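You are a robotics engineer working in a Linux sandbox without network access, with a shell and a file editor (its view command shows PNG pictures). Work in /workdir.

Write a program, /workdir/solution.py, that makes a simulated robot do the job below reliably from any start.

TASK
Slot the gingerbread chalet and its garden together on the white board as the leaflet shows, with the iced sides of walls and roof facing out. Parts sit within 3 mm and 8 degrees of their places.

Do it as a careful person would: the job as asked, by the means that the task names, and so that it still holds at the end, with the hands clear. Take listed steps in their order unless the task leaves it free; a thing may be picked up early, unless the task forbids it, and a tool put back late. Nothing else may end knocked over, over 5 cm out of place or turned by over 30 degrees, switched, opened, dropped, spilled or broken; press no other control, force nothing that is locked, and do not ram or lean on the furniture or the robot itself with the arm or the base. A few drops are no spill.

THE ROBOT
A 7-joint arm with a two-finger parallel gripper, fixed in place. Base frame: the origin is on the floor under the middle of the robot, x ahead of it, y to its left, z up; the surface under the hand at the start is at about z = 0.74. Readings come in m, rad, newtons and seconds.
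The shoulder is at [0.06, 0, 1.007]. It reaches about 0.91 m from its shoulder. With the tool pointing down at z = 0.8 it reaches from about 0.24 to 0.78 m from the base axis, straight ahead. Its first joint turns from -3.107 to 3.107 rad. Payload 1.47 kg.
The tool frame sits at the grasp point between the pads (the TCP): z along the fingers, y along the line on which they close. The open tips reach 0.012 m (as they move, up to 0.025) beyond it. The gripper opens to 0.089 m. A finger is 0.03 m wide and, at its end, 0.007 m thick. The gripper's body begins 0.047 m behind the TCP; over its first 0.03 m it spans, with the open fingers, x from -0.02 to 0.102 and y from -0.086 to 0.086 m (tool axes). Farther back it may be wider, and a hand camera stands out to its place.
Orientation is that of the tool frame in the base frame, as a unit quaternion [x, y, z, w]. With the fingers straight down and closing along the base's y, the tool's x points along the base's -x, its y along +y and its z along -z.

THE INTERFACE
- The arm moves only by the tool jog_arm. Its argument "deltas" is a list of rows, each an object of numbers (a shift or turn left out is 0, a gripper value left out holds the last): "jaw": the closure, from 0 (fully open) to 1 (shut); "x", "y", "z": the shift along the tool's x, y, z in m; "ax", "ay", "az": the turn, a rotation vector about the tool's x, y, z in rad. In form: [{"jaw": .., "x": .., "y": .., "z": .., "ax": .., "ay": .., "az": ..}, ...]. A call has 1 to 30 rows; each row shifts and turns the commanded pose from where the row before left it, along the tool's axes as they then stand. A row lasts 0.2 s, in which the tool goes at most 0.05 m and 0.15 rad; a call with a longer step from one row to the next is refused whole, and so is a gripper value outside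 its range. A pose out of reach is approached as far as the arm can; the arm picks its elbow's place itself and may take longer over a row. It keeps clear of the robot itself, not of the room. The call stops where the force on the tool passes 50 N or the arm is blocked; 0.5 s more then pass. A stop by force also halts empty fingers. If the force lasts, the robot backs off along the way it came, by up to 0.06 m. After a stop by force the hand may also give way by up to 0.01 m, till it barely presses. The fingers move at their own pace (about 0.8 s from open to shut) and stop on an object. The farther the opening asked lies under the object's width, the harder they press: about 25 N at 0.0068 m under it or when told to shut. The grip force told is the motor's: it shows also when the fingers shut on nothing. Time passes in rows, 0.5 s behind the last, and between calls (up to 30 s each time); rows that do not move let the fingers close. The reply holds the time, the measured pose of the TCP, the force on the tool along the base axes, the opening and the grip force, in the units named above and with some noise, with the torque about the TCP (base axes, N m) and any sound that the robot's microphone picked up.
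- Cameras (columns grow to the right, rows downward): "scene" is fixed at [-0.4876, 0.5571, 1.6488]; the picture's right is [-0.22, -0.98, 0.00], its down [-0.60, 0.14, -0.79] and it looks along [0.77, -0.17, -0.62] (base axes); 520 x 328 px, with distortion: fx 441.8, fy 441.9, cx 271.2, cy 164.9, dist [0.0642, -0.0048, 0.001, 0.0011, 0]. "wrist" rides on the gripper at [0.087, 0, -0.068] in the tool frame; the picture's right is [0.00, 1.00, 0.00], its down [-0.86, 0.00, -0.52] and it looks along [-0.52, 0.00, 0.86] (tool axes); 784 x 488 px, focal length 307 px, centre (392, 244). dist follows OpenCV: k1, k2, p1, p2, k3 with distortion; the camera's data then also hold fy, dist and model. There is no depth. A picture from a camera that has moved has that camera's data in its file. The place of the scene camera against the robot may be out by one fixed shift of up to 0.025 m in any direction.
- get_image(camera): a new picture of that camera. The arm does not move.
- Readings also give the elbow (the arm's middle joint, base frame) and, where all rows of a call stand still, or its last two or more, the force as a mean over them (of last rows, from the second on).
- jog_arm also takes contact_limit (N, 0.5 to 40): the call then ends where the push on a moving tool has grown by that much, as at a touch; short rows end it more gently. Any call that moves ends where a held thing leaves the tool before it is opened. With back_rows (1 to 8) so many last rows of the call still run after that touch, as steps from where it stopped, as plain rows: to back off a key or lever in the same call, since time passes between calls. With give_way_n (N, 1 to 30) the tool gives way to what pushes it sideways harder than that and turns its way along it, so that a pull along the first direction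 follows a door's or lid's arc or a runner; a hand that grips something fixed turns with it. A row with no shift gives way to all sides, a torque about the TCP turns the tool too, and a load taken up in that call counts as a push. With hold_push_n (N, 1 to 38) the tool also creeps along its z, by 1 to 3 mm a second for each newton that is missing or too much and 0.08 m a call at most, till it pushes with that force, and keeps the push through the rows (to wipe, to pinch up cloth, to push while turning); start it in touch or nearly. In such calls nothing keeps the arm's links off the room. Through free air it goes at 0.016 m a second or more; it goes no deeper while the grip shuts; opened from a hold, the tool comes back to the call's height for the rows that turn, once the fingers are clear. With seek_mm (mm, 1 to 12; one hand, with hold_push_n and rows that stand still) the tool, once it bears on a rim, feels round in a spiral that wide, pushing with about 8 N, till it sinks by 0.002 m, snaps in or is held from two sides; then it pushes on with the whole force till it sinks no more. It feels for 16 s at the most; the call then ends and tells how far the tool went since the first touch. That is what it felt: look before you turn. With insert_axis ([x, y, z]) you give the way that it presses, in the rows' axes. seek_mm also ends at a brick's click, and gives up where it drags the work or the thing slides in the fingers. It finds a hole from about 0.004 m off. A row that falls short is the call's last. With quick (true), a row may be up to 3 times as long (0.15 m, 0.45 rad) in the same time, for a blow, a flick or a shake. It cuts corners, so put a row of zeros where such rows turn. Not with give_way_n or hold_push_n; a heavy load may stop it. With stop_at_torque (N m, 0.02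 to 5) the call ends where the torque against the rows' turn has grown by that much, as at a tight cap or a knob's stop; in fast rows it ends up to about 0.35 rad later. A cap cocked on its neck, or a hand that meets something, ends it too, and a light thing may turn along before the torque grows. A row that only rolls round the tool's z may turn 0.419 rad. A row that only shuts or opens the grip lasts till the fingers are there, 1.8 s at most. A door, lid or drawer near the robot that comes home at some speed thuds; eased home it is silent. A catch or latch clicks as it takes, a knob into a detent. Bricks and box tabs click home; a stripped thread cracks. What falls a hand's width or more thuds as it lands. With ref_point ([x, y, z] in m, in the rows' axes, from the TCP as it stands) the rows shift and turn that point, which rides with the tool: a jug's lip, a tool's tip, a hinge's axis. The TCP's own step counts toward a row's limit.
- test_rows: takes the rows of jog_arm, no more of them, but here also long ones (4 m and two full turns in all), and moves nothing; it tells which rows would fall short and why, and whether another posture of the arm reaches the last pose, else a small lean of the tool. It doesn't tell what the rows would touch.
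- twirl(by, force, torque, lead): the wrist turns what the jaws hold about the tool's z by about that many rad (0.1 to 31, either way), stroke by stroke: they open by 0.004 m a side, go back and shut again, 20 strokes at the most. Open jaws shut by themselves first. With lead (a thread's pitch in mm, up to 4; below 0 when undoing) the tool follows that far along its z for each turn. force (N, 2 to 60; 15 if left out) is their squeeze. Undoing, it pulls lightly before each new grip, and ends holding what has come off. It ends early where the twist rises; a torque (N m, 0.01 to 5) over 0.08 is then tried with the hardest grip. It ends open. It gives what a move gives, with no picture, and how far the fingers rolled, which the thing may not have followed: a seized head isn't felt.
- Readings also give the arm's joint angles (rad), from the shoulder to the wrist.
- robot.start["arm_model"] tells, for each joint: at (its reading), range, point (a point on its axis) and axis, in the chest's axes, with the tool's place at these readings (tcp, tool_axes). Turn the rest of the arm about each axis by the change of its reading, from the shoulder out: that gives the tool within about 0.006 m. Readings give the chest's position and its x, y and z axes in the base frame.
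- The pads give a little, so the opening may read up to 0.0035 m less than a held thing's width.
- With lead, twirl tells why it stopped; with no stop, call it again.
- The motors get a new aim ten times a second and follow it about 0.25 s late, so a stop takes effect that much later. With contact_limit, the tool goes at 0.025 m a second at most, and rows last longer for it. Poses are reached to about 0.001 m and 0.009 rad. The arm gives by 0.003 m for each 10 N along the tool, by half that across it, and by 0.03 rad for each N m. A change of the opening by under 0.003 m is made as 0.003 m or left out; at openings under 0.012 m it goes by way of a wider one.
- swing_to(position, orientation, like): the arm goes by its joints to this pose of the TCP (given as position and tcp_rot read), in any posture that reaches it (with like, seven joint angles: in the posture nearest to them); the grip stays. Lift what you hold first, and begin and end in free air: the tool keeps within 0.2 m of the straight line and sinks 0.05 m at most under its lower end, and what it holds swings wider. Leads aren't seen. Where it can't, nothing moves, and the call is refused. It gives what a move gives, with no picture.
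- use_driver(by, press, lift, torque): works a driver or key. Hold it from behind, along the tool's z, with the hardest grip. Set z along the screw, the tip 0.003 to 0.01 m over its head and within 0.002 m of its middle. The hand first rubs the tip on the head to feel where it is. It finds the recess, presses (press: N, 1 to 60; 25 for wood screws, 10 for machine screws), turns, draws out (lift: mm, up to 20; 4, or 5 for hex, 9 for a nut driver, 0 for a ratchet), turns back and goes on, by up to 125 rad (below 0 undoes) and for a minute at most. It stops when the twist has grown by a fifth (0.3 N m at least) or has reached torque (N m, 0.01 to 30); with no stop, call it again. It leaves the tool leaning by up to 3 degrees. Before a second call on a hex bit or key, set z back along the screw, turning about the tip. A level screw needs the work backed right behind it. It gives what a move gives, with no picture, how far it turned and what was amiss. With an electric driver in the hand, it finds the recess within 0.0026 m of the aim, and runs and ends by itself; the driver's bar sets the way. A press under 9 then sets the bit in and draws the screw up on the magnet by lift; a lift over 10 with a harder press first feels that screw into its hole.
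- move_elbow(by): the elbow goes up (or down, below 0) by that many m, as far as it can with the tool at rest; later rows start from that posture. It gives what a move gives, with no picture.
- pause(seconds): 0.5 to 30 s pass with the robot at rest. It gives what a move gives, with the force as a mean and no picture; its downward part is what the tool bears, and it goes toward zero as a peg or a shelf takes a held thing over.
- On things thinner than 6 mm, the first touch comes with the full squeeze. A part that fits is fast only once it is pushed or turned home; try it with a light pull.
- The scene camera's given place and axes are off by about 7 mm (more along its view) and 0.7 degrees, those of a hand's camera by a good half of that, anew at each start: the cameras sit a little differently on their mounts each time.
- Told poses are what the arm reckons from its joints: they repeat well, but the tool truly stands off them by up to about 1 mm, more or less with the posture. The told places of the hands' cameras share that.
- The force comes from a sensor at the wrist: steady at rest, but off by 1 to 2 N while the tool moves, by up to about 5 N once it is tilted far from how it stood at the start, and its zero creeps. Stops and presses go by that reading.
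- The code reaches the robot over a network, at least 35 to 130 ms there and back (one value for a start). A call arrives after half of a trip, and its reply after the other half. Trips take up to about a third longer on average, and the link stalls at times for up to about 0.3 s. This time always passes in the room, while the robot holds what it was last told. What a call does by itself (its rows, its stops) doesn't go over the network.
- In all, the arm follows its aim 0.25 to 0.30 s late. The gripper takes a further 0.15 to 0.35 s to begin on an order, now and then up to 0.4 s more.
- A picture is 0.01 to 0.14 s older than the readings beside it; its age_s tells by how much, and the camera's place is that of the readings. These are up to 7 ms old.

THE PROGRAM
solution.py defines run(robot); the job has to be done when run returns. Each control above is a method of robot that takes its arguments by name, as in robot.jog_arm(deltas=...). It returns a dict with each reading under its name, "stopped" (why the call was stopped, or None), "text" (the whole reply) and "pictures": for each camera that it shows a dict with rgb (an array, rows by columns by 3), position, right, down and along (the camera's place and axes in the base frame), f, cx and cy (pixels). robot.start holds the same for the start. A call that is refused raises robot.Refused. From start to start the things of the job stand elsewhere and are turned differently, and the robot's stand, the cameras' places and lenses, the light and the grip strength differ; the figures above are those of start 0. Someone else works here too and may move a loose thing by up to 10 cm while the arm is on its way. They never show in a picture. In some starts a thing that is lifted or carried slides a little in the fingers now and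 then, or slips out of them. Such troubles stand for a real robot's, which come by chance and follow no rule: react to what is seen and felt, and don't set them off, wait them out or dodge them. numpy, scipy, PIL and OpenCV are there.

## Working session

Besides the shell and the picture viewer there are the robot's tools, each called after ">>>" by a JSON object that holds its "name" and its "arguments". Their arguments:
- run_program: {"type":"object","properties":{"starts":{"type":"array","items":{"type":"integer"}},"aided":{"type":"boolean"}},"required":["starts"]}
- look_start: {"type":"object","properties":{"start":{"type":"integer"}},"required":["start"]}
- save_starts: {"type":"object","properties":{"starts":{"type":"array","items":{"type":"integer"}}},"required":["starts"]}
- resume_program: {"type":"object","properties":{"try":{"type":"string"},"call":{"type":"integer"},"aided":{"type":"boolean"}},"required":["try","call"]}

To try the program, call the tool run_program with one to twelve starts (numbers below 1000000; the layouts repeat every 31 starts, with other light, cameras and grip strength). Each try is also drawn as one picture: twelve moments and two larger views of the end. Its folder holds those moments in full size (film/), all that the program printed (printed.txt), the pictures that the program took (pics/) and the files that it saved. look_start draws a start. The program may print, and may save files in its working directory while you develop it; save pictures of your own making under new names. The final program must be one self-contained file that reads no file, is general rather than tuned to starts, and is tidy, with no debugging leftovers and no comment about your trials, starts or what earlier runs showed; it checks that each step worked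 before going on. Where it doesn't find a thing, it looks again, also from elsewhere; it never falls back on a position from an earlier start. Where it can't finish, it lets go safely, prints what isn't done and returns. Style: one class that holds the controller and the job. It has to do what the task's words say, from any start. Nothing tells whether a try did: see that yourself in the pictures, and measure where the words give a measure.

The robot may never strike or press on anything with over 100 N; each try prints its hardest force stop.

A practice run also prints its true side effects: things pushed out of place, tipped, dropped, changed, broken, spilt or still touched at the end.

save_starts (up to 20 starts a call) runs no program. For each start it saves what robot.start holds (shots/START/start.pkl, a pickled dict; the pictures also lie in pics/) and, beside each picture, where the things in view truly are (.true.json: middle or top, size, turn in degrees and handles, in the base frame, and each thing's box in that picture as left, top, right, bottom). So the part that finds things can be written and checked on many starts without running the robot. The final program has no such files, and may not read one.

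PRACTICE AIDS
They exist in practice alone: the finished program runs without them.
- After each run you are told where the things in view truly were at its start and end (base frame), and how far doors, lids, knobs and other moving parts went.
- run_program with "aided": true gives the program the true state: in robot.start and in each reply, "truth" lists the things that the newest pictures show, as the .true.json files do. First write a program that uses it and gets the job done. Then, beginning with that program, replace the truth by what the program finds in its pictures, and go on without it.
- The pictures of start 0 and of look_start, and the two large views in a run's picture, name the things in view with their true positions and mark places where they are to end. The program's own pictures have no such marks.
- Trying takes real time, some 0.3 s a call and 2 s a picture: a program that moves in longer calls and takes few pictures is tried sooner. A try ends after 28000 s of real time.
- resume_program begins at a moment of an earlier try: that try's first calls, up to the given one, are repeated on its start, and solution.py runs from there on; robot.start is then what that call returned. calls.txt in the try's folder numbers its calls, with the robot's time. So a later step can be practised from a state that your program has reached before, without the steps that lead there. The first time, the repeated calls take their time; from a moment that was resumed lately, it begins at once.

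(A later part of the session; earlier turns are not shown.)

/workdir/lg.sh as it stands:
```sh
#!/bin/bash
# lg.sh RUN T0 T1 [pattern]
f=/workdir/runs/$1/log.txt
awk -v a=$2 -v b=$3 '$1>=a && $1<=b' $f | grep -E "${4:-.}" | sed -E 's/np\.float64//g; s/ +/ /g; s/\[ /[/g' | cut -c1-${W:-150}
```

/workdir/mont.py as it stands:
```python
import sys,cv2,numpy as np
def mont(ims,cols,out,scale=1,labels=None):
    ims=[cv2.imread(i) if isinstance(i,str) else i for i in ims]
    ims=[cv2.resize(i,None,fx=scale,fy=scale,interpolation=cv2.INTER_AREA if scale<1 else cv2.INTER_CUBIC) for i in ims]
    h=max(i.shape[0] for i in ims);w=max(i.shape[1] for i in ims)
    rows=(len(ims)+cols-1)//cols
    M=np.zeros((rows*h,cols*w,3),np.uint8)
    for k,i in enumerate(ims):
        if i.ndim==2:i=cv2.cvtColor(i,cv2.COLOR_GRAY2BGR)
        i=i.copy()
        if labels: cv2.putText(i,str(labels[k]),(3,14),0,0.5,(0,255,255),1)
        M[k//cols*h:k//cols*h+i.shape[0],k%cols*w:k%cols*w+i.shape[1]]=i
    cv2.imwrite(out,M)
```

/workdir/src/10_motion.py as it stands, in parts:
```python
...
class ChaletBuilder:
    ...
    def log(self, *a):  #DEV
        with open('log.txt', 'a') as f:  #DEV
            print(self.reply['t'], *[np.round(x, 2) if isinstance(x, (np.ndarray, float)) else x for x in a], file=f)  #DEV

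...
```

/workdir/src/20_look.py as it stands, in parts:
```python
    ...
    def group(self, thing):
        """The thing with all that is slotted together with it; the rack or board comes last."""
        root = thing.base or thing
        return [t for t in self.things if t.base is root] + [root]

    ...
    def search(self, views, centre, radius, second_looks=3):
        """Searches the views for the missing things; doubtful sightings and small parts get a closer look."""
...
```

>>> {"name": "run_program", "arguments": {"starts": [0,2,3,10,21,4], "aided": true}}

```text
start 0: the program ran to its end; ended at 1299 s after 1119 calls; force stops 0; side effects: none; picture: runs/026_start0/film.png
truly, at the start (base frame, m): gingerbread board middle [0.462, 0.318, 0.748], turned -46.0 degrees; gingerbread side wall middle [0.201, 0.411, 0.783], turned -29.0 degrees; gingerbread gable middle [0.245, 0.49, 0.798], turned -29.0 degrees; gingerbread side wall middle [0.223, 0.45, 0.783], turned -29.0 degrees; gingerbread gable middle [0.267, 0.529, 0.798], turned -29.0 degrees; gingerbread roof plank middle [0.573, -0.007, 0.744], turned 64.0 degrees; gingerbread roof plank middle [0.553, 0.107, 0.744], turned 43.0 degrees; gingerbread roof plank middle [0.607, 0.149, 0.744], turned 47.0 degrees; gingerbread roof plank middle [0.707, 0.284, 0.744], turned 51.0 degrees; sugar ridge beam middle [0.782, 0.15, 0.746], turned 31.0 degrees; red-dotted fir half middle [0.354, 0.64, 0.789], turned -46.0 degrees; white-dotted fir half middle [0.402, 0.59, 0.784], turned -46.0 degrees; red-dotted fir half middle [0.451, 0.54, 0.789], turned -46.0 degrees; white-dotted fir half middle [0.5, 0.489, 0.784], turned -46.0 degrees; gingerbread chimney middle [0.428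, 0.481, 0.759], turned 127.0 degrees; marzipan toadstool middle [0.643, 0.233, 0.759], turned -168.0 degrees
truly, at the end (base frame, m): gingerbread board middle [0.462, 0.318, 0.748], turned -46.0 degrees; gingerbread side wall middle [0.513, 0.302, 0.777], turned 44.0 degrees; gingerbread gable middle [0.45, 0.306, 0.802], turned -46.0 degrees; gingerbread side wall middle [0.449, 0.368, 0.777], turned -136.0 degrees; gingerbread gable middle [0.511, 0.365, 0.802], turned 134.0 degrees; gingerbread roof plank middle [0.462, 0.355, 0.834], turned 134.0 degrees; gingerbread roof plank middle [0.519, 0.295, 0.819], turned 134.0 degrees; gingerbread roof plank middle [0.442, 0.375, 0.819], turned 134.0 degrees; gingerbread roof plank middle [0.499, 0.316, 0.834], turned 134.0 degrees; sugar ridge beam middle [0.48, 0.335, 0.845], turned 134.0 degrees; red-dotted fir half middle [0.486, 0.205, 0.783], turned -46.0 degrees; white-dotted fir half middle [0.485, 0.205, 0.788], turned -136.0 degrees; red-dotted fir half middle [0.351, 0.345, 0.783], turned -46.0 degrees; white-dotted fir half middle [0.35, 0.344, 0.788], turned -136.0 degrees; gingerbread chimney middle [0.48, 0.336, 0.862], turned 44.0 degrees; marzipan toadstool middle [0.436, 0.241, 0.766], turned -14.0 degrees
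done

start 2: the program ran to its end; ended at 1494 s after 1312 calls; force stops 0; side effects: none; picture: runs/026_start2/film.png
truly, at the start (base frame, m): gingerbread board middle [0.433, 0.282, 0.748], turned 32.0 degrees; gingerbread side wall middle [0.259, 0.441, 0.783], turned -44.0 degrees; gingerbread gable middle [0.322, 0.506, 0.798], turned -44.0 degrees; gingerbread side wall middle [0.291, 0.474, 0.783], turned -44.0 degrees; gingerbread gable middle [0.353, 0.538, 0.798], turned -44.0 degrees; gingerbread roof plank middle [0.552, 0.012, 0.744], turned 27.0 degrees; gingerbread roof plank middle [0.73, 0.251, 0.744], turned 110.0 degrees; gingerbread roof plank middle [0.605, 0.138, 0.744], turned -142.0 degrees; gingerbread roof plank middle [0.65, 0.185, 0.744], turned 41.0 degrees; sugar ridge beam middle [0.848, 0.19, 0.746], turned -161.0 degrees; red-dotted fir half middle [0.459, 0.564, 0.789], turned -47.0 degrees; white-dotted fir half middle [0.506, 0.512, 0.784], turned -47.0 degrees; red-dotted fir half middle [0.554, 0.461, 0.789], turned -47.0 degrees; white-dotted fir half middle [0.601, 0.409, 0.784], turned -47.0 degrees; gingerbread chimney middle [0.566, 0.1, 0.759], turned 141.0 degrees; marzipan toadstool middle [0.442, 0.067, 0.759], turned -26.0 degrees
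truly, at the end (base frame, m): gingerbread board middle [0.433, 0.282, 0.748], turned 32.0 degrees; gingerbread side wall middle [0.381, 0.279, 0.777], turned -58.0 degrees; gingerbread gable middle [0.442, 0.268, 0.802], turned 32.0 degrees; gingerbread side wall middle [0.458, 0.328, 0.777], turned 122.0 degrees; gingerbread gable middle [0.397, 0.339, 0.802], turned -148.0 degrees; gingerbread roof plank middle [0.466, 0.334, 0.819], turned 32.0 degrees; gingerbread roof plank middle [0.442, 0.318, 0.834], turned -148.0 degrees; gingerbread roof plank middle [0.396, 0.289, 0.834], turned -148.0 degrees; gingerbread roof plank middle [0.373, 0.273, 0.819], turned 32.0 degrees; sugar ridge beam middle [0.419, 0.304, 0.845], turned -148.0 degrees; red-dotted fir half middle [0.385, 0.178, 0.783], turned 32.0 degrees; white-dotted fir half middle [0.385, 0.178, 0.788], turned 122.0 degrees; red-dotted fir half middle [0.548, 0.282, 0.783], turned -148.0 degrees; white-dotted fir half middle [0.548, 0.282, 0.788], turned 122.0 degrees; gingerbread chimney middle [0.419, 0.303, 0.862], turned 122.0 degrees; fir holder middle [0.557, 0.457, 0.751], turned -47.0 degrees
done

start 3: the program ran to its end; ended at 1331 s after 1108 calls; force stops 0; side effects: none; picture: runs/026_start3/film.png
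truly, at the start (base frame, m): gingerbread board middle [0.35, 0.401, 0.748], turned -44.0 degrees; gingerbread side wall middle [0.098, 0.47, 0.783], turned -42.0 degrees; gingerbread gable middle [0.158, 0.537, 0.798], turned -42.0 degrees; gingerbread side wall middle [0.128, 0.504, 0.783], turned -42.0 degrees; gingerbread gable middle [0.188, 0.571, 0.798], turned -42.0 degrees; gingerbread roof plank middle [0.426, 0.152, 0.744], turned 52.0 degrees; gingerbread roof plank middle [0.477, 0.194, 0.744], turned 43.0 degrees; gingerbread roof plank middle [0.524, 0.23, 0.744], turned 52.0 degrees; gingerbread roof plank middle [0.555, 0.295, 0.744], turned 42.0 degrees; sugar ridge beam middle [0.589, 0.327, 0.746], turned -138.0 degrees; red-dotted fir half middle [0.354, 0.641, 0.789], turned -42.0 degrees; white-dotted fir half middle [0.406, 0.594, 0.784], turned -42.0 degrees; red-dotted fir half middle [0.458, 0.548, 0.789], turned -42.0 degrees; white-dotted fir half middle [0.51, 0.501, 0.784], turned -42.0 degrees; gingerbread chimney middle [0.462, 0.288, 0.75], turned 54.0 degrees; marzipan toadstool middle [0.444, 0.505, 0.759], turned -43.0 degrees
truly, at the end (base frame, m): gingerbread board middle [0.35, 0.401, 0.748], turned -44.0 degrees; gingerbread side wall middle [0.335, 0.451, 0.777], turned -134.0 degrees; gingerbread gable middle [0.338, 0.389, 0.802], turned -44.0 degrees; gingerbread side wall middle [0.401, 0.387, 0.777], turned 46.0 degrees; gingerbread gable middle [0.397, 0.45, 0.802], turned 136.0 degrees; gingerbread roof plank middle [0.349, 0.439, 0.834], turned -44.0 degrees; gingerbread roof plank middle [0.328, 0.458, 0.819], turned -44.0 degrees; gingerbread roof plank middle [0.387, 0.401, 0.834], turned -44.0 degrees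; gingerbread roof plank middle [0.408, 0.381, 0.819], turned -44.0 degrees; sugar ridge beam middle [0.368, 0.419, 0.845], turned 136.0 degrees; red-dotted fir half middle [0.377, 0.289, 0.783], turned -44.0 degrees; white-dotted fir half middle [0.377, 0.289, 0.788], turned -135.0 degrees; red-dotted fir half middle [0.238, 0.425, 0.783], turned -44.0 degrees; white-dotted fir half middle [0.238, 0.424, 0.788], turned -134.0 degrees; gingerbread chimney middle [0.368, 0.419, 0.862], turned 46.0 degrees; marzipan toadstool middle [0.326, 0.324, 0.766], turned 133.0 degrees
done

start 10: the program ran to its end; ended at 1329 s after 1107 calls; force stops 0; side effects: none; picture: runs/026_start10/film.png
truly, at the start (base frame, m): gingerbread board middle [0.394, 0.306, 0.748], turned -43.0 degrees; gingerbread side wall middle [0.139, 0.368, 0.783], turned -36.0 degrees; gingerbread gable middle [0.192, 0.44, 0.798], turned -36.0 degrees; gingerbread side wall middle [0.166, 0.404, 0.783], turned -36.0 degrees; gingerbread gable middle [0.219, 0.477, 0.798], turned -36.0 degrees; gingerbread roof plank middle [0.309, 0.158, 0.744], turned -129.0 degrees; gingerbread roof plank middle [0.498, 0.015, 0.744], turned 19.0 degrees; gingerbread roof plank middle [0.563, 0.082, 0.744], turned 38.0 degrees; gingerbread roof plank middle [0.614, 0.162, 0.744], turned 34.0 degrees; sugar ridge beam middle [0.644, 0.239, 0.746], turned 48.0 degrees; red-dotted fir half middle [0.36, 0.564, 0.789], turned -47.0 degrees; white-dotted fir half middle [0.408, 0.513, 0.784], turned -47.0 degrees; red-dotted fir half middle [0.456, 0.462, 0.789], turned -47.0 degrees; white-dotted fir half middle [0.505, 0.411, 0.784], turned -47.0 degrees; gingerbread chimney middle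 [0.704, 0.254, 0.759], turned -160.0 degrees; marzipan toadstool middle [0.364, 0.139, 0.759], turned 173.0 degrees
truly, at the end (base frame, m): gingerbread board middle [0.394, 0.306, 0.748], turned -43.0 degrees; gingerbread side wall middle [0.445, 0.294, 0.777], turned 47.0 degrees; gingerbread gable middle [0.383, 0.294, 0.802], turned -43.0 degrees; gingerbread side wall middle [0.377, 0.356, 0.777], turned -133.0 degrees; gingerbread gable middle [0.44, 0.356, 0.802], turned 137.0 degrees; gingerbread roof plank middle [0.432, 0.307, 0.834], turned 137.0 degrees; gingerbread roof plank middle [0.37, 0.362, 0.819], turned -43.0 degrees; gingerbread roof plank middle [0.392, 0.343, 0.834], turned -43.0 degrees; gingerbread roof plank middle [0.453, 0.287, 0.819], turned -43.0 degrees; sugar ridge beam middle [0.412, 0.325, 0.845], turned -43.0 degrees; red-dotted fir half middle [0.424, 0.195, 0.783], turned 137.0 degrees; white-dotted fir half middle [0.282, 0.327, 0.788], turned -133.0 degrees; red-dotted fir half middle [0.281, 0.327, 0.783], turned -43.0 degrees; white-dotted fir half middle [0.424, 0.195, 0.788], turned 48.0 degrees; gingerbread chimney middle [0.412, 0.326, 0.862], turned 137.0 degrees; marzipan toadstool middle [0.372, 0.229, 0.766], turned -58.0 degrees
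done

start 21: the program ran to its end; ended at 1292 s after 1030 calls; force stops 0; side effects: none; picture: runs/026_start21/film.png
truly, at the start (base frame, m): gingerbread board middle [0.386, -0.082, 0.748], turned -99.0 degrees; gingerbread side wall middle [0.329, 0.186, 0.783], turned -89.0 degrees; gingerbread gable middle [0.419, 0.187, 0.798], turned -89.0 degrees; gingerbread side wall middle [0.374, 0.187, 0.783], turned -89.0 degrees; gingerbread gable middle [0.464, 0.188, 0.798], turned -89.0 degrees; gingerbread roof plank middle [0.296, -0.309, 0.744], turned -1.0 degrees; gingerbread roof plank middle [0.353, -0.338, 0.744], turned -173.0 degrees; gingerbread roof plank middle [0.434, -0.335, 0.744], turned -3.0 degrees; gingerbread roof plank middle [0.534, -0.311, 0.744], turned 7.0 degrees; sugar ridge beam middle [0.714, -0.362, 0.746], turned 166.0 degrees; red-dotted fir half middle [0.555, 0.172, 0.789], turned -83.0 degrees; white-dotted fir half middle [0.564, 0.103, 0.784], turned -83.0 degrees; red-dotted fir half middle [0.573, 0.033, 0.789], turned -83.0 degrees; white-dotted fir half middle [0.581, -0.036, 0.784], turned -83.0 degrees; gingerbread chimney middle [0.626, -0.258, 0.759], turned 148.0 degrees; marzipan toadstool middle [0.654, 0.056, 0.759], turned 10.0 degrees
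truly, at the end (base frame, m): gingerbread board middle [0.386, -0.082, 0.748], turned -99.0 degrees; gingerbread side wall middle [0.403, -0.131, 0.777], turned -9.0 degrees; gingerbread gable middle [0.369, -0.079, 0.802], turned -99.0 degrees; gingerbread side wall middle [0.418, -0.04, 0.777], turned 171.0 degrees; gingerbread gable middle [0.452, -0.091, 0.802], turned 81.0 degrees; gingerbread roof plank middle [0.407, -0.112, 0.834], turned 81.0 degrees; gingerbread roof plank middle [0.415, -0.058, 0.834], turned -99.0 degrees; gingerbread roof plank middle [0.401, -0.14, 0.819], turned 81.0 degrees; gingerbread roof plank middle [0.419, -0.03, 0.819], turned 81.0 degrees; sugar ridge beam middle [0.411, -0.085, 0.845], turned 81.0 degrees; red-dotted fir half middle [0.34, 0.024, 0.783], turned 81.0 degrees; white-dotted fir half middle [0.34, 0.024, 0.788], turned 171.0 degrees; red-dotted fir half middle [0.309, -0.167, 0.783], turned -99.0 degrees; white-dotted fir half middle [0.309, -0.167, 0.788], turned 171.0 degrees; gingerbread chimney middle [0.411, -0.086, 0.862], turned -9.0 degrees; marzipan toadstool middle [0.515, -0.109, 0.75], turned 24.0 degrees
the arm was stopped on its way
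no toadstool can be taken where it is
no toadstool can be taken where it is
no toadstool can be taken where it is
no toadstool can be taken where it is
not done: the toadstool

start 4: the program ran to its end; ended at 805 s after 544 calls; force stops 0; side effects: none; picture: runs/026_start4/film.png
truly, at the start (base frame, m): gingerbread board middle [0.298, 0.349, 0.748], turned -41.0 degrees; gingerbread side wall middle [0.097, 0.487, 0.783], turned -39.0 degrees; gingerbread gable middle [0.154, 0.557, 0.798], turned -39.0 degrees; gingerbread side wall middle [0.125, 0.522, 0.783], turned -39.0 degrees; gingerbread gable middle [0.182, 0.591, 0.798], turned -39.0 degrees; gingerbread roof plank middle [0.412, 0.077, 0.744], turned 50.0 degrees; gingerbread roof plank middle [0.425, 0.162, 0.744], turned 44.0 degrees; gingerbread roof plank middle [0.491, 0.187, 0.744], turned 47.0 degrees; gingerbread roof plank middle [0.526, 0.222, 0.744], turned 45.0 degrees; sugar ridge beam middle [0.632, 0.364, 0.746], turned 47.0 degrees; red-dotted fir half middle [0.308, 0.662, 0.789], turned -53.0 degrees; white-dotted fir half middle [0.35, 0.606, 0.784], turned -53.0 degrees; red-dotted fir half middle [0.392, 0.55, 0.789], turned -53.0 degrees; white-dotted fir half middle [0.434, 0.494, 0.784], turned -53.0 degrees; gingerbread chimney middle [0.604, 0.167, 0.75], turned -33.0 degrees; marzipan toadstool middle [0.494, 0.13, 0.759], turned -134.0 degrees
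truly, at the end (base frame, m): gingerbread board middle [0.298, 0.349, 0.748], turned -41.0 degrees; gingerbread side wall middle [0.349, 0.338, 0.777], turned 49.0 degrees; gingerbread gable middle [0.288, 0.336, 0.802], turned -41.0 degrees; gingerbread side wall middle [0.28, 0.398, 0.777], turned -131.0 degrees; gingerbread gable middle [0.342, 0.4, 0.802], turned 139.0 degrees; gingerbread roof plank middle [0.412, 0.077, 0.744], turned 50.0 degrees; gingerbread roof plank middle [0.425, 0.162, 0.744], turned 44.0 degrees; gingerbread roof plank middle [0.445, 0.272, 0.755], turned 76.0 degrees; gingerbread roof plank middle [0.247, 0.427, 0.76], turned 138.0 degrees; sugar ridge beam middle [0.632, 0.364, 0.746], turned 47.0 degrees; red-dotted fir half middle [0.308, 0.662, 0.789], turned -53.0 degrees; white-dotted fir half middle [0.35, 0.606, 0.784], turned -53.0 degrees; red-dotted fir half middle [0.392, 0.55, 0.789], turned -53.0 degrees; white-dotted fir half middle [0.434, 0.494, 0.784], turned -53.0 degrees; gingerbread chimney middle [0.604, 0.167, 0.75], turned -33.0 degrees; marzipan toadstool middle [0.494, 0.13, 0.759], turned -134.0 degrees
something is in the way
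the arm was stopped on its way
it found no way there; nothing moved
it found no way there; nothing moved
it found no way there; nothing moved
not done: the lower roof planks
```

```bash
cd /workdir; for s in 21 4; do echo == $s; ./lg.sh 026_start$s 0 3000 'PLAN|DOWN|PRESS|TROUBLE|EARLY|POSTURE|STOPOVER' | tail -n 32; done
```

```text
== 21
650.1 DOWN plank [0. 0.] 3.65 4.54 short 6.0
654.7 PLAN plank 3.38 6.0 [0. 0. 0.03 0. 3.14 0. ] board
704.0 DOWN plank [0. 0.] 3.73 3.99 short 6.0
778.1 PLAN beam 1.62 0.0 [0. 0. 0.03 -3.14 0. -0. ] board
822.5 DOWN beam [0. 0.] -1.8 -1.26 short 0.0
826.0 PLAN chimney 0.89 0.0 [-0. -0. 0.04 -3.14 0. -0. ] board
831.8 POSTURE [-0.22 -0.2 -0.01 1.96 -0. 1.39 0. ]
887.4 DOWN chimney [0. 0.] -1.32 -0.74 short 0.0
890.8 PLAN red_fir 0.0 0.0 [0. -0. 0.05 3.14 -0. 0. ] board
946.3 DOWN red_fir [0. 0.] 0.91 1.23 short 0.0
949.6 PLAN red_fir 0.3 0.0 [0. -0. 0.06 0. 3.14 0. ] board
1007.3 DOWN red_fir [0. 0.] -0.86 -0.32 short 0.0
1010.6 PLAN white_fir 2.05 14.0 [0. 0. 0.08 0. 3.14 0. ] board
1077.9 DOWN white_fir [0. 0.] 34.21 33.0 short 14.0
1110.4 DOWN white_fir [1. 0.] 11.33 12.02 short 14.0
1113.9 PLAN white_fir 2.05 14.0 [0. 0. 0.08 0. 3.14 0. ] board
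1207.1 DOWN white_fir [0. 0.] 13.25 13.82 short 14.0
1210.8 PLAN toadstool 5.0 0.0 [0.01 0. 0.04 1.73 -2.26 -0.31] board
1241.0 EARLY stopped in row 11: the held thing left the tool; the commanded pose is now the measured one [] [0.04 -0.18 -0.27 2.33 0.25 0.86 2. ] 24.0
1241.0 TROUBLE the arm was stopped on its way
1262.1 EARLY None ['out of reach, approached as far as the arm can: row 21 (row 21: joint 6, 7 at its end (1 is at the shoulder); short by 0.002 m and
1263.0 EARLY None ['out of reach, approached as far as the arm can: row 1 (row 1: joint 6, 7 at its end (1 is at the shoulder); short by 0.024 m and 0
1270.1 POSTURE [-0.24 -0.2 0. 1.96 0. 1.39 -0. ]
1285.7 STOPOVER False
1285.7 TROUBLE no toadstool can be taken where it is
1287.6 STOPOVER False
1287.6 TROUBLE no toadstool can be taken where it is
1289.0 STOPOVER False
1289.0 TROUBLE no toadstool can be taken where it is
1290.4 STOPOVER False
1290.4 TROUBLE no toadstool can be taken where it is
1291.8 STOPOVER False
== 4
454.8 TROUBLE something is in the way
494.3 EARLY None ["out of reach, approached as far as the arm can: row 11 (row 11: the arm would meet the robot's body; short by 0.023 m and 0.035 rad
495.1 EARLY None ["out of reach, approached as far as the arm can: row 1 (row 1: the arm would meet the robot's body; short by 0.01 m and 0.0 rad)"] [
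504.2 POSTURE [1.03 -0.21 0.03 1.96 0.01 1.38 -0.01]
542.2 EARLY None ["out of reach, approached as far as the arm can: row 22 (row 22: the arm would meet the robot's body; short by 0.012 m and 0.017 rad
543.9 EARLY None ["out of reach, approached as far as the arm can: row 4 (row 4: the arm would meet the robot's body; short by 0.031 m and 0.0 rad)"] 
551.9 POSTURE [1.33 -0.2 0.04 1.96 0.01 1.39 -0.01]
563.4 EARLY None ["out of reach, approached as far as the arm can: row 12 (row 12: the arm would meet the robot's body; short by 0.019 m and 0.087 rad
572.3 POSTURE [1.48 -0.2 0.06 1.96 0.02 1.38 -0.01]
642.0 EARLY None ['out of reach, approached as far as the arm can: row 12 (row 12: joint 7 at its end (1 is at the shoulder); short by 0.006 m and 0.0
642.8 EARLY None ['out of reach, approached as far as the arm can: row 1 (row 1: joint 7 at its end (1 is at the shoulder); short by 0.029 m and 0.0 r
649.4 POSTURE [-0.39 -0.2 -0.01 1.96 -0. 1.38 0. ]
671.6 PLAN plank 0.0 0.0 [-0. 0. 0.03 0. 3.14 0. ] board
693.2 EARLY stopped in row 11: the held thing left the tool; the commanded pose is now the measured one [] [-0.45 0.18 1.26 2.16 -0.44 0.97 1.19] 28.5
693.2 TROUBLE the arm was stopped on its way
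731.5 EARLY None ["out of reach, approached as far as the arm can: row 11 (row 11: the arm would meet the robot's body; short by 0.023 m and 0.035 rad
732.3 EARLY None ["out of reach, approached as far as the arm can: row 1 (row 1: the arm would meet the robot's body; short by 0.01 m and 0.0 rad)"] [
739.9 POSTURE [1.02 -0.2 0.04 1.96 0. 1.38 -0.01]
778.1 EARLY None ["out of reach, approached as far as the arm can: row 23 (row 23: the arm would meet the robot's body; short by 0.036 m and 0.035 rad
778.9 EARLY None ["out of reach, approached as far as the arm can: row 1 (row 1: the arm would meet the robot's body; short by 0.017 m and 0.0 rad)"] 
786.6 POSTURE [1.34 -0.2 0.05 1.96 0.01 1.38 -0.01]
797.7 EARLY None ['out of reach, approached as far as the arm can: row 14 (row 14: joint 7 at its end (1 is at the shoulder); short by 0.009 m and 0.0
799.3 EARLY None ['out of reach, approached as far as the arm can: row 1 (row 1: joint 7 at its end (1 is at the shoulder); short by 0.033 m and 0.0 r
799.3 TROUBLE it found no way there; nothing moved
800.4 PLAN plank 0.0 0.0 [-0. -0. 0.03 0. 3.14 0. ] board
801.1 EARLY None ['out of reach, approached as far as the arm can: row 1 (row 1: joint 7 at its end (1 is at the shoulder); short by 0.032 m and 0.0 r
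801.1 TROUBLE it found no way there; nothing moved
802.2 PLAN plank 0.0 0.0 [-0. -0. 0.03 0. 3.14 0. ] board
803.0 EARLY None ['out of reach, approached as far as the arm can: row 1 (row 1: joint 7 at its end (1 is at the shoulder); short by 0.031 m and 0.0 r
803.0 TROUBLE it found no way there; nothing moved
804.2 PLAN plank 0.0 0.0 [-0. -0. 0.03 0. 3.14 0. ] board
805.0 EARLY None ['out of reach, approached as far as the arm can: row 1 (row 1: joint 7 at its end (1 is at the shoulder); short by 0.03 m and 0.0 ra
```

View /workdir/runs/026_start4/film.png

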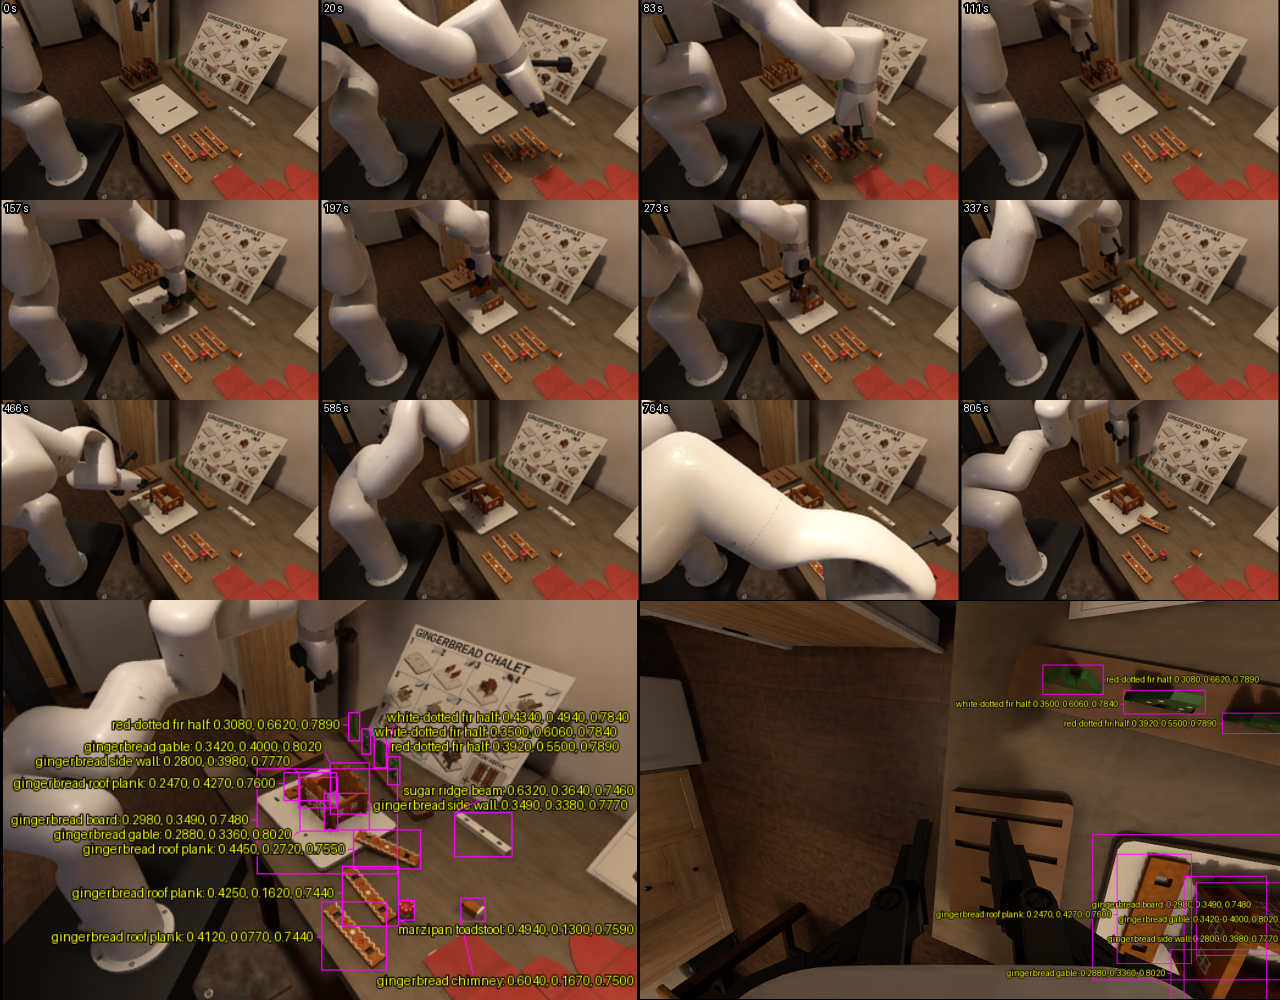

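```bash
cd /workdir && W=200 ./lg.sh 026_start4 385 460 | grep -v creep | head -50; echo; W=200 ./lg.sh 026_start4 671 696 | grep -v creep; echo; W=200 ./lg.sh 026_start21 1210 1245 | grep -v creep
```

```text
424.9 view 37
424.9 grip [-0.02 0.02 -0.54 -0.36 -3.13 0.28] 56 0.9 0.65 -0.11
424.9 slid? [0.28 -0.03 -2. -0.33 -3.97 0.73] 0.94 0.86 -0.18 True
424.9 track board [0.3 0.03 -0.09 -0.63 -1.86 1.12] 407 0.86 True
424.9 anchor [0.28 0.27 -0.13 -0.51 -2.12 2.77] 109 0.86
424.9 held err [0.4 -0.3 2. ] tilt 0 yaw 139.0 board err [1.4 -0. 1.2] tilt 0 yaw -41.0 to go [0.41 0.56 1.13 3.18 6.51 0.5 ]
424.9 DOWN gable [0. 0.] -0.8 1.13 short 0.0
428.5 view 38
428.5 track board [-0.3 -0.54 -0.99 -0.59 -1.79 3.31] 652 0.9 True
428.5 anchor [0.09 -0.07 -0.17 1.19 0.58 -0.15] 122 0.9
428.5 misfit gable [0.33 0.17 1.01 -1.94 -0.13 2.58] 154 [0.94, 0.94, 0.93, 0.77, 0.75, 0.74, 0.73, 0.73, 0.73] err [0.9 -0.5 -0.1] tilt 0 yaw 139.0
428.5 PLAN plank 0.0 0.0 [-0. 0. 0.03 3.14 -0. 0. ] board
432.7 view 39
432.7 track plank [0.06 -0.43 0.07 0.56 0.66 -1.36] 198 0.88 True
432.7 pick err [0.8 -0.1 0.9] tilt 0 yaw 45.0
437.8 view 40
437.8 track plank [-0.03 -0.11 0.14 1.7 1.88 -0.11] 194 0.91 True
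437.8 pick err [0.7 -0.2 1.1] tilt 0 yaw 45.0
444.8 clasp 30.0 3.3 [-0.01 -0.33 -0.09]
451.1 view 41
451.1 grip [-0.02 0.41 0.21 0.26 -3.58 -1.72] 139 0.93 0.93 -0.28
451.1 track board [-0.83 0.82 0.61 3.84 -0.55 -0.44] 559 0.94 True
451.1 anchor [-0.44 -0.35 -0.54 1.51 -3.09 3.72] 183 0.93
451.1 held err [0.4 -0.4 0.5] tilt 29 yaw -41.0 board err [0.3 0.2 0.9] tilt 0 yaw -41.0 to go [1.49 -17.16 65.37 -10.19 5.76 -0.16]
453.7 view 42
453.7 grip [0.07 0. 3.28 1.4 3.07 0.54] 139 0.97 0.97 -0.37
453.7 track board [-0.26 -0.15 -0.07 -0.07 1.16 -0.57] 472 0.96 True
453.7 anchor [-0.35 -0.31 -0.55 -0.71 -2.39 3.01] 172 0.96
453.7 held err [-0.1 -0.1 0.7] tilt 28 yaw -41.0 board err [-0. 0.1 0.8] tilt 0 yaw -41.0 to go [0.34 -0.04 23.82 -0.28 -3.75 -2.74]
454.8 EARLY stopped in row 3: the held thing left the tool; the commanded pose is now the measured one [] [0.74 0.33 0.62 2.04 -0.68 1.18 0.88] 28.5 0.1
454.8 TROUBLE something is in the way
459.8 view 43

671.6 view 78
671.6 PLAN plank 0.0 0.0 [-0. 0. 0.03 0. 3.14 0. ] board
676.7 view 79
676.7 track plank [-0.46 -0.32 -0.31 -0.75 -0.66 -0.23] 198 0.9 True
676.7 pick err [0.2 -0.5 0.3] tilt 0 yaw 47.0
681.8 view 80
681.8 track plank [-0.26 -0.32 0.13 -0.85 -1.35 -2.19] 194 0.91 True
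681.8 pick err [-0.1 -0.8 0.4] tilt 0 yaw 47.0
688.9 clasp 30.0 3.8 [-0.13 -0.51 0.02]
693.2 EARLY stopped in row 11: the held thing left the tool; the commanded pose is now the measured one [] [-0.45 0.18 1.26 2.16 -0.44 0.97 1.19] 28.5 0.2
693.2 TROUBLE the arm was stopped on its way

1210.8 view 106
1210.8 track board [0.1 0.42 0.51 0.38 -0.2 4.18] 1053 0.86 True
1210.8 anchor [0.06 -0.17 0.35 -2.22 1.05 1.73] 163 0.94
1210.8 misfit white_fir [0.05 -0.34 0.17 -0.94 -7.8 -2.82] 127 [0.95, 0.94, 0.86, 0.8, 0.74, 0.76, 0.76, 0.66, 0.67, 0.67] err [0.8 0.2 1.5] tilt 0 yaw 171.0
1210.8 PLAN toadstool 5.0 0.0 [0.01 0. 0.04 1.73 -2.26 -0.31] board
1223.8 view 107
1223.8 track toadstool [0.01 -0.62 -0. -0.3 0.09 0.61] 46 0.84 True
1223.8 pick err [0.2 0.6 1.1] tilt 0 yaw 10.0
1229.1 view 108
1229.1 track toadstool [0.13 -0.02 0.01 -0.75 0.25 2.18] 102 0.89 True
1229.1 pick err [0.3 0.6 1.1] tilt 0 yaw 10.0
1236.5 clasp 25.2 2.3 [0.57 -0.02 0.37]
1241.0 EARLY stopped in row 11: the held thing left the tool; the commanded pose is now the measured one [] [0.04 -0.18 -0.27 2.33 0.25 0.86 2. ] 24.0 0.1
1241.0 TROUBLE the arm was stopped on its way
1245.0 view 109
```

```bash
cd /workdir && cat dev.py; for s in 0 2 3 10; do echo == $s; ./lg.sh 026_start$s 0 3000 'DOWN|PRESS|TROUBLE|EARLY|STOPOVER|slid.*True' | awk '{printf "%s | ", $0} END {print ""}' | sed -E 's/DOWN //g; s/\[0\. 0\.\] //g; s/short 0.0//g' | cut -c1-1100; done
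```

```text
import pickle,sys,glob,time
exec(compile(''.join(open(_f).read() for _f in sorted(glob.glob('/workdir/src/*.py'))),'/workdir/solution.py','exec'))
from mont import mont
np.set_printoptions(precision=2,suppress=True,linewidth=170)
def overlay(view,things,s=2,gain=1.3,mask=True,crop=None,others=()):
    im=view.rgb[...,::-1].astype(float)*gain
    if mask: im[~view.seen]+=[40,0,0]
    im=cv2.resize(np.clip(im,0,255).astype(np.uint8),None,fx=s,fy=s,interpolation=cv2.INTER_CUBIC)
    if things:
        p,d,o=visible_edges(view,things,others);u=project(view,p)[0]
        for a,oo in zip(u,norm(o)>0): cv2.circle(im,tuple(np.round(((a+.5)*s-.5)*16).astype(int)),12,(255,255,0) if oo else (255,0,255),-1,cv2.LINE_AA,4)
    if crop is not None:
        c=project(view,apply(things[0].pose,things[0].shape.middle))[0]*s
        im=cv2.getRectSubPix(im,crop,tuple(map(float,np.round(c))))
    return im
KIND={'gingerbread board':'board','gingerbread side wall':'wall','gingerbread gable':'gable','gingerbread roof plank':'plank','sugar ridge beam':'beam','red-dotted fir half':'red_fir','white-dotted fir half':'white_fir','gingerbread chimney':'chimney','marzipan toadstool':'toadstool'}
def T(kind,M): return Record(kind=kind,shape=SHAPES[kind],pose=M)
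def true_things(truth):
    out=[]
    for t in truth:
        k=KIND.get(t['name'])
        if k is None: continue
        R=rot(0,0,np.radians(t['yaw']+(90 if k in('plank','beam') else 0)))
        th=T(k,pose(np.array(t['centre'])-R@SHAPES[k].middle,R));th.tilt=t['tilt'];th.centre=np.array(t['centre']);out.append(th)
    return out
def old(n,x=None):
    P=pickle.load(open('/workdir/runs/'+n+'.pkl','rb'))
    return P
def survey(n):
    d=pickle.load(open(glob.glob(f'/workdir/runs/*_start{n}/survey.pkl')[-1],'rb'))
    th=true_things(d['truth']);B=th[0]
    told=[ChaletBuilder.told_camera(P) for P in d['pics']]
    V=[make_view(P,c,P['tool'],P['opening']) for P,c in zip(d['pics'],told)]
    S=[]
    for v in V:
        r=fit_edges([B],B.pose,[v],[.01]*3+[.02]*3,[.014,.007,.003,.001]);r=fit_edges(moved([B],r.change),r.frame,[v],[.02]*3+[.05]*3,[.001,.001]);r.seen=inv(v.camera)@r.frame
        if r.count>120 and r.support>.6:S.append((v.camera,r))
    X,M,res=hand_eye(S,B.pose)
    for v in V: v.camera=v.camera@X
    d['X']=X;d['res']=res;d['dB']=untwist(inv(B.pose)@M);B.pose=M
    return d,th,V
STARTS=[8,14,33,34,35,38,40,43,47,53]
def old(n):
    P=pickle.load(open('/workdir/runs/'+n+'.pkl','rb'));x=np.load('/workdir/x1.npy');B=T('board',np.load('/workdir/B1.npy'))
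    v=make_view(P,ChaletBuilder.told_camera(P)@twist(x[:6]))
    r=fit_edges([B],v.camera,[v],[.0007]*3+[.002]*3,[.002,.001])
    if r.count>40: v.camera=inv(r.change)@v.camera
    return v
def back(v,uv,z):
    d=v.camera[:3,:3]@np.r_[(np.array(uv)-v.centre)/v.f,1];return v.camera[:3,3]+d*(z-v.camera[2,3])/d[2]
def lying(v,foot,top,z0,z1=None):
    a,b=back(v,foot,z0),back(v,top,z1 or z0);z=unit(b-a);x=unit(np.cross(UP,z));return pose(a,np.c_[x,np.cross(z,x),z])
def refit(t,V,spread=[.003]*3+[.05]*3,widths=[.003,.002,.001,.001],others=()):
    r=fit_edges([t],t.pose,V,spread,widths,others);t.pose=r.frame;return r
def with_racks(th):
    w=[t for t in th if t.kind=='wall'][0];f=[t for t in th if t.kind=='red_fir'][0]
    return th+[T('wall_rack',w.pose@pose([0,.0675,0])),T('fir_rack',f.pose@pose([.145,0,0]))]
def load(run,k):
    d=pickle.load(open(glob.glob(f'/workdir/runs/{run}/view{k:03d}.pkl')[0],'rb'))
    v=read_colours(make_view(d,d['camera'],d['tool'],d['opening']),d['white'])
    th=[]
    for kind,M,held,base in d['things']:
        t=thing_of(kind,M);t.held=held;t.basekind=base;th.append(t)
    return d,v,th
def show(run,ks,s=2,crop=None,cols=2,model=True,gain=1.3):
    ims=[]
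    for k in ks:
        d,v,th=load(run,k);im=overlay(v,th if model else [],s,gain,mask=False)
        if crop: im=im[int(crop[1]*s):int(crop[3]*s),int(crop[0]*s):int(crop[2]*s)]
        ims.append(im)
    mont(ims,cols,'/workdir/v/a.png',1,labels=list(ks))
== 0
161.9 wall -0.95 -0.75  | 238.7 wall -1.08 -0.19  | 347.2 gable -0.23 0.37  | 458.3 gable 0.67 1.18  | 504.0 PRESSED -2.62 | 591.5 plank -2.66 -1.5  | 645.4 plank -1.54 -0.4  | 698.8 plank 4.55 5.01 short 6.0 | 760.1 plank 3.64 4.17 short 6.0 | 822.2 beam -2.6 -1.85  | 889.2 chimney -0.42 -0.55  | 951.1 red_fir 1.09 1.31  | 1000.3 red_fir -0.73 -0.42  | 1107.2 white_fir 11.08 11.02 short 14.0 | 1198.5 white_fir 11.79 12.07 short 14.0 | 1280.5 toadstool -1.0 -0.29  | 
== 2
168.7 wall -2.03 -0.68  | 243.0 wall -1.59 -0.97  | 292.6 slid? [-0.05 0.36 -0.99 0.4 -8.46 -0.62] 0.9 0.77 -0.22 True | 392.0 slid? [-1.63 0.06 2.9 0.43 7.81 -1.19] 0.91 0.74 0.04 True | 392.0 gable -0.02 -2.67  | 424.2 slid? [0.04 0.29 -1.36 0.41 -5.61 0.07] 0.83 0.81 -0.28 True | 533.2 gable 0.93 0.75  | 597.1 plank -2.85 -0.87  | 660.5 plank -1.58 -0.91  | 717.9 plank 3.97 4.41 short 6.0 | 774.0 plank 4.14 4.65 short 6.0 | 966.7 beam -2.93 -1.5  | 1022.1 chimney -0.43 -0.31  | 1081.0 red_fir 10.02 9.78  | 1099.0 red_fir [1. 0.] 9.9 9.89  | 1130.1 red_fir [-1. 0.] 1.57 1.42  | 1187.2 slid? [0.32 -0.06 -0.34 -0.65 -23.8 -0.17] 0.9 0.74 -0.18 True | 1187.2 red_fir 0.56 0.51  | 1295.6 white_fir 11.68 11.53 short 14.0 | 1416.9 white_fir 11.37 10.94 short 14.0 | 1477.2 toadstool 0.9 1.27  | 
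== 3
173.7 wall -2.1 -0.39  | 231.8 wall -1.18 -0.34  | 330.5 gable -0.05 -0.2  | 376.4 slid? [0.34 -0.24 0.28 -3.82 20.24 4.35] 0.91 0.69 -0.25 True | 435.5 gable 1.59 1.42  | 482.6 PRESSED -2.19 | 554.3 plank -2.62 -1.36  | 615.1 plank -2.11 -0.98  | 660.9 plank 6.1 6.37 short 6.0 | 698.5 PRESSED -3.0 | 700.1 STOPOVER False | 795.4 plank 3.64 4.03 short 6.0 | 849.9 beam -2.13 -1.22  | 899.3 chimney 9.27 9.34  | 908.3 chimney [1. 0.] 8.74 9.41  | 926.9 chimney [-1. 0.] 0.12 0.79  | 954.9 slid? [0.18 -0.01 0.32 -0.34 -8.26 1.39] 0.87 0.82 -0.52 True | 993.5 red_fir 0.75 1.35  | 1046.3 red_fir -0.91 -0.41  | 1135.9 white_fir 11.44 11.24 short 14.0 | 1232.0 white_fir 11.38 11.36 short 14.0 | 1274.5 slid? [1.77 0.3 -0.74 7.28 11.05 0.27] 0.81 0.91 -0.18 True | 1288.8 toadstool 9.46 10.26  | 1307.2 toadstool [1. 0.] 0.27 1.4  | 
== 10
157.2 wall -2.09 -0.97  | 225.2 wall -1.41 -0.6  | 334.8 gable 0.02 0.32  | 449.2 gable -0.2 0.4  | 512.3 plank -1.57 -0.75  | 581.3 plank -0.43 -0.42  | 631.8 plank 4.48 4.54 short 6.0 | 687.3 toadstool -0.62 -0.33  | 747.2 plank 4.63 5.6 short 6.0 | 779.9 PRESSED -2.08 | 831.8 beam -2.35 -1.72  | 899.5 chimney -1.71 -0.87  | 952.0 red_fir 0.32 0.59  | 1010.6 red_fir -0.41 -0.51  | 1041.6 slid? [0.76 0.05 -0.26 -0.14 -22.29 0.31] 0.88 0.61 -0.23 True | 1107.0 white_fir 11.46 12.63 short 14.0 | 1206.3 white_fir 11.34 11.23 short 14.0 | 1244.8 slid? [1.33 0.86 -1.24 4.5 8.85 -1.25] 0.88 0.88 -0.15 True | 1258.2 toadstool 10.51 10.31  | 1282.0 toadstool [1. 0.] 0.59 1.2  | 1313.0 PRESSED 0.5 | 
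```

```bash
cd /workdir && cat > slides.py <<'E'
import sys,re,glob,numpy as np
for d in sys.argv[1:]:
    kind=None;out=[];cum=None
    def flush():
        if cum is not None and (np.abs(cum[:3]).max()>2.2 or abs(cum[4])>60 or ev): out.append(f'{t0:.0f} {kind} sq{sq} x{cum[0]:.1f} z{cum[2]:.1f} p{cum[4]:.0f} {ev}')
    for l in open(d+'/log.txt'):
        w=l.split()
        if len(w)<2: continue
        if w[1]=='PLAN': flush();kind=w[2];t0=float(w[0]);cum=np.zeros(6);ev='';sq='';down=False
        elif cum is None: continue
        elif w[1]=='clasp': sq=w[3]
        elif w[1]=='creep' and sq: down=True
        elif w[1]=='grip' and not down: last=np.array(re.search(r'\[(.*?)\]',l).group(1).split(),float);cum+=last
        elif w[1]=='slid?' and w[-1]=='True' and not down: cum+=np.array(re.search(r'\[(.*?)\]',l).group(1).split(),float)-last
        elif 'left the tool' in l: ev+=f'OUT@{w[0]} '
    flush();print(d[5:],out)
E
python3 slides.py runs/02[2346]_*; grep -h -A0 -B0 "left the tool" runs/02[2346]_*/log.txt | wc -l
```

```text
022_start1 ['1141 chimney sq18.7 x0.0 z0.0 p0 OUT@1159.9 ']
022_start6 ['702 plank sq3.5 x-0.5 z3.3 p7 ', '1038 chimney sq2.3 x-2.5 z0.4 p3 ']
023_start1 []
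024_start0 ['910 plank sq5.5 x0.0 z0.0 p0 OUT@930.2 ']
024_start10 []
024_start2 ['748 chimney sq8.9 x0.0 z0.0 p0 OUT@763.9 ']
024_start21 ['752 plank sq5.4 x0.0 z0.0 p0 OUT@771.5 ', '844 plank sq3.1 x0.0 z0.0 p0 OUT@864.0 ', '1117 red_fir sq2.4 x-0.1 z5.9 p-10 ']
024_start3 []
024_start8 []
026_start0 []
026_start10 []
026_start2 []
026_start21 ['1011 white_fir sq5.4 x0.5 z-2.2 p159 ', '1114 white_fir sq5.5 x1.7 z-2.2 p-36 ', '1211 toadstool sq2.3 x0.0 z0.0 p0 OUT@1241.0 ']
026_start3 []
026_start4 ['428 plank sq3.3 x0.1 z3.5 p-1 OUT@454.8 ', '672 plank sq3.8 x0.0 z0.0 p0 OUT@693.2 ']
15
```

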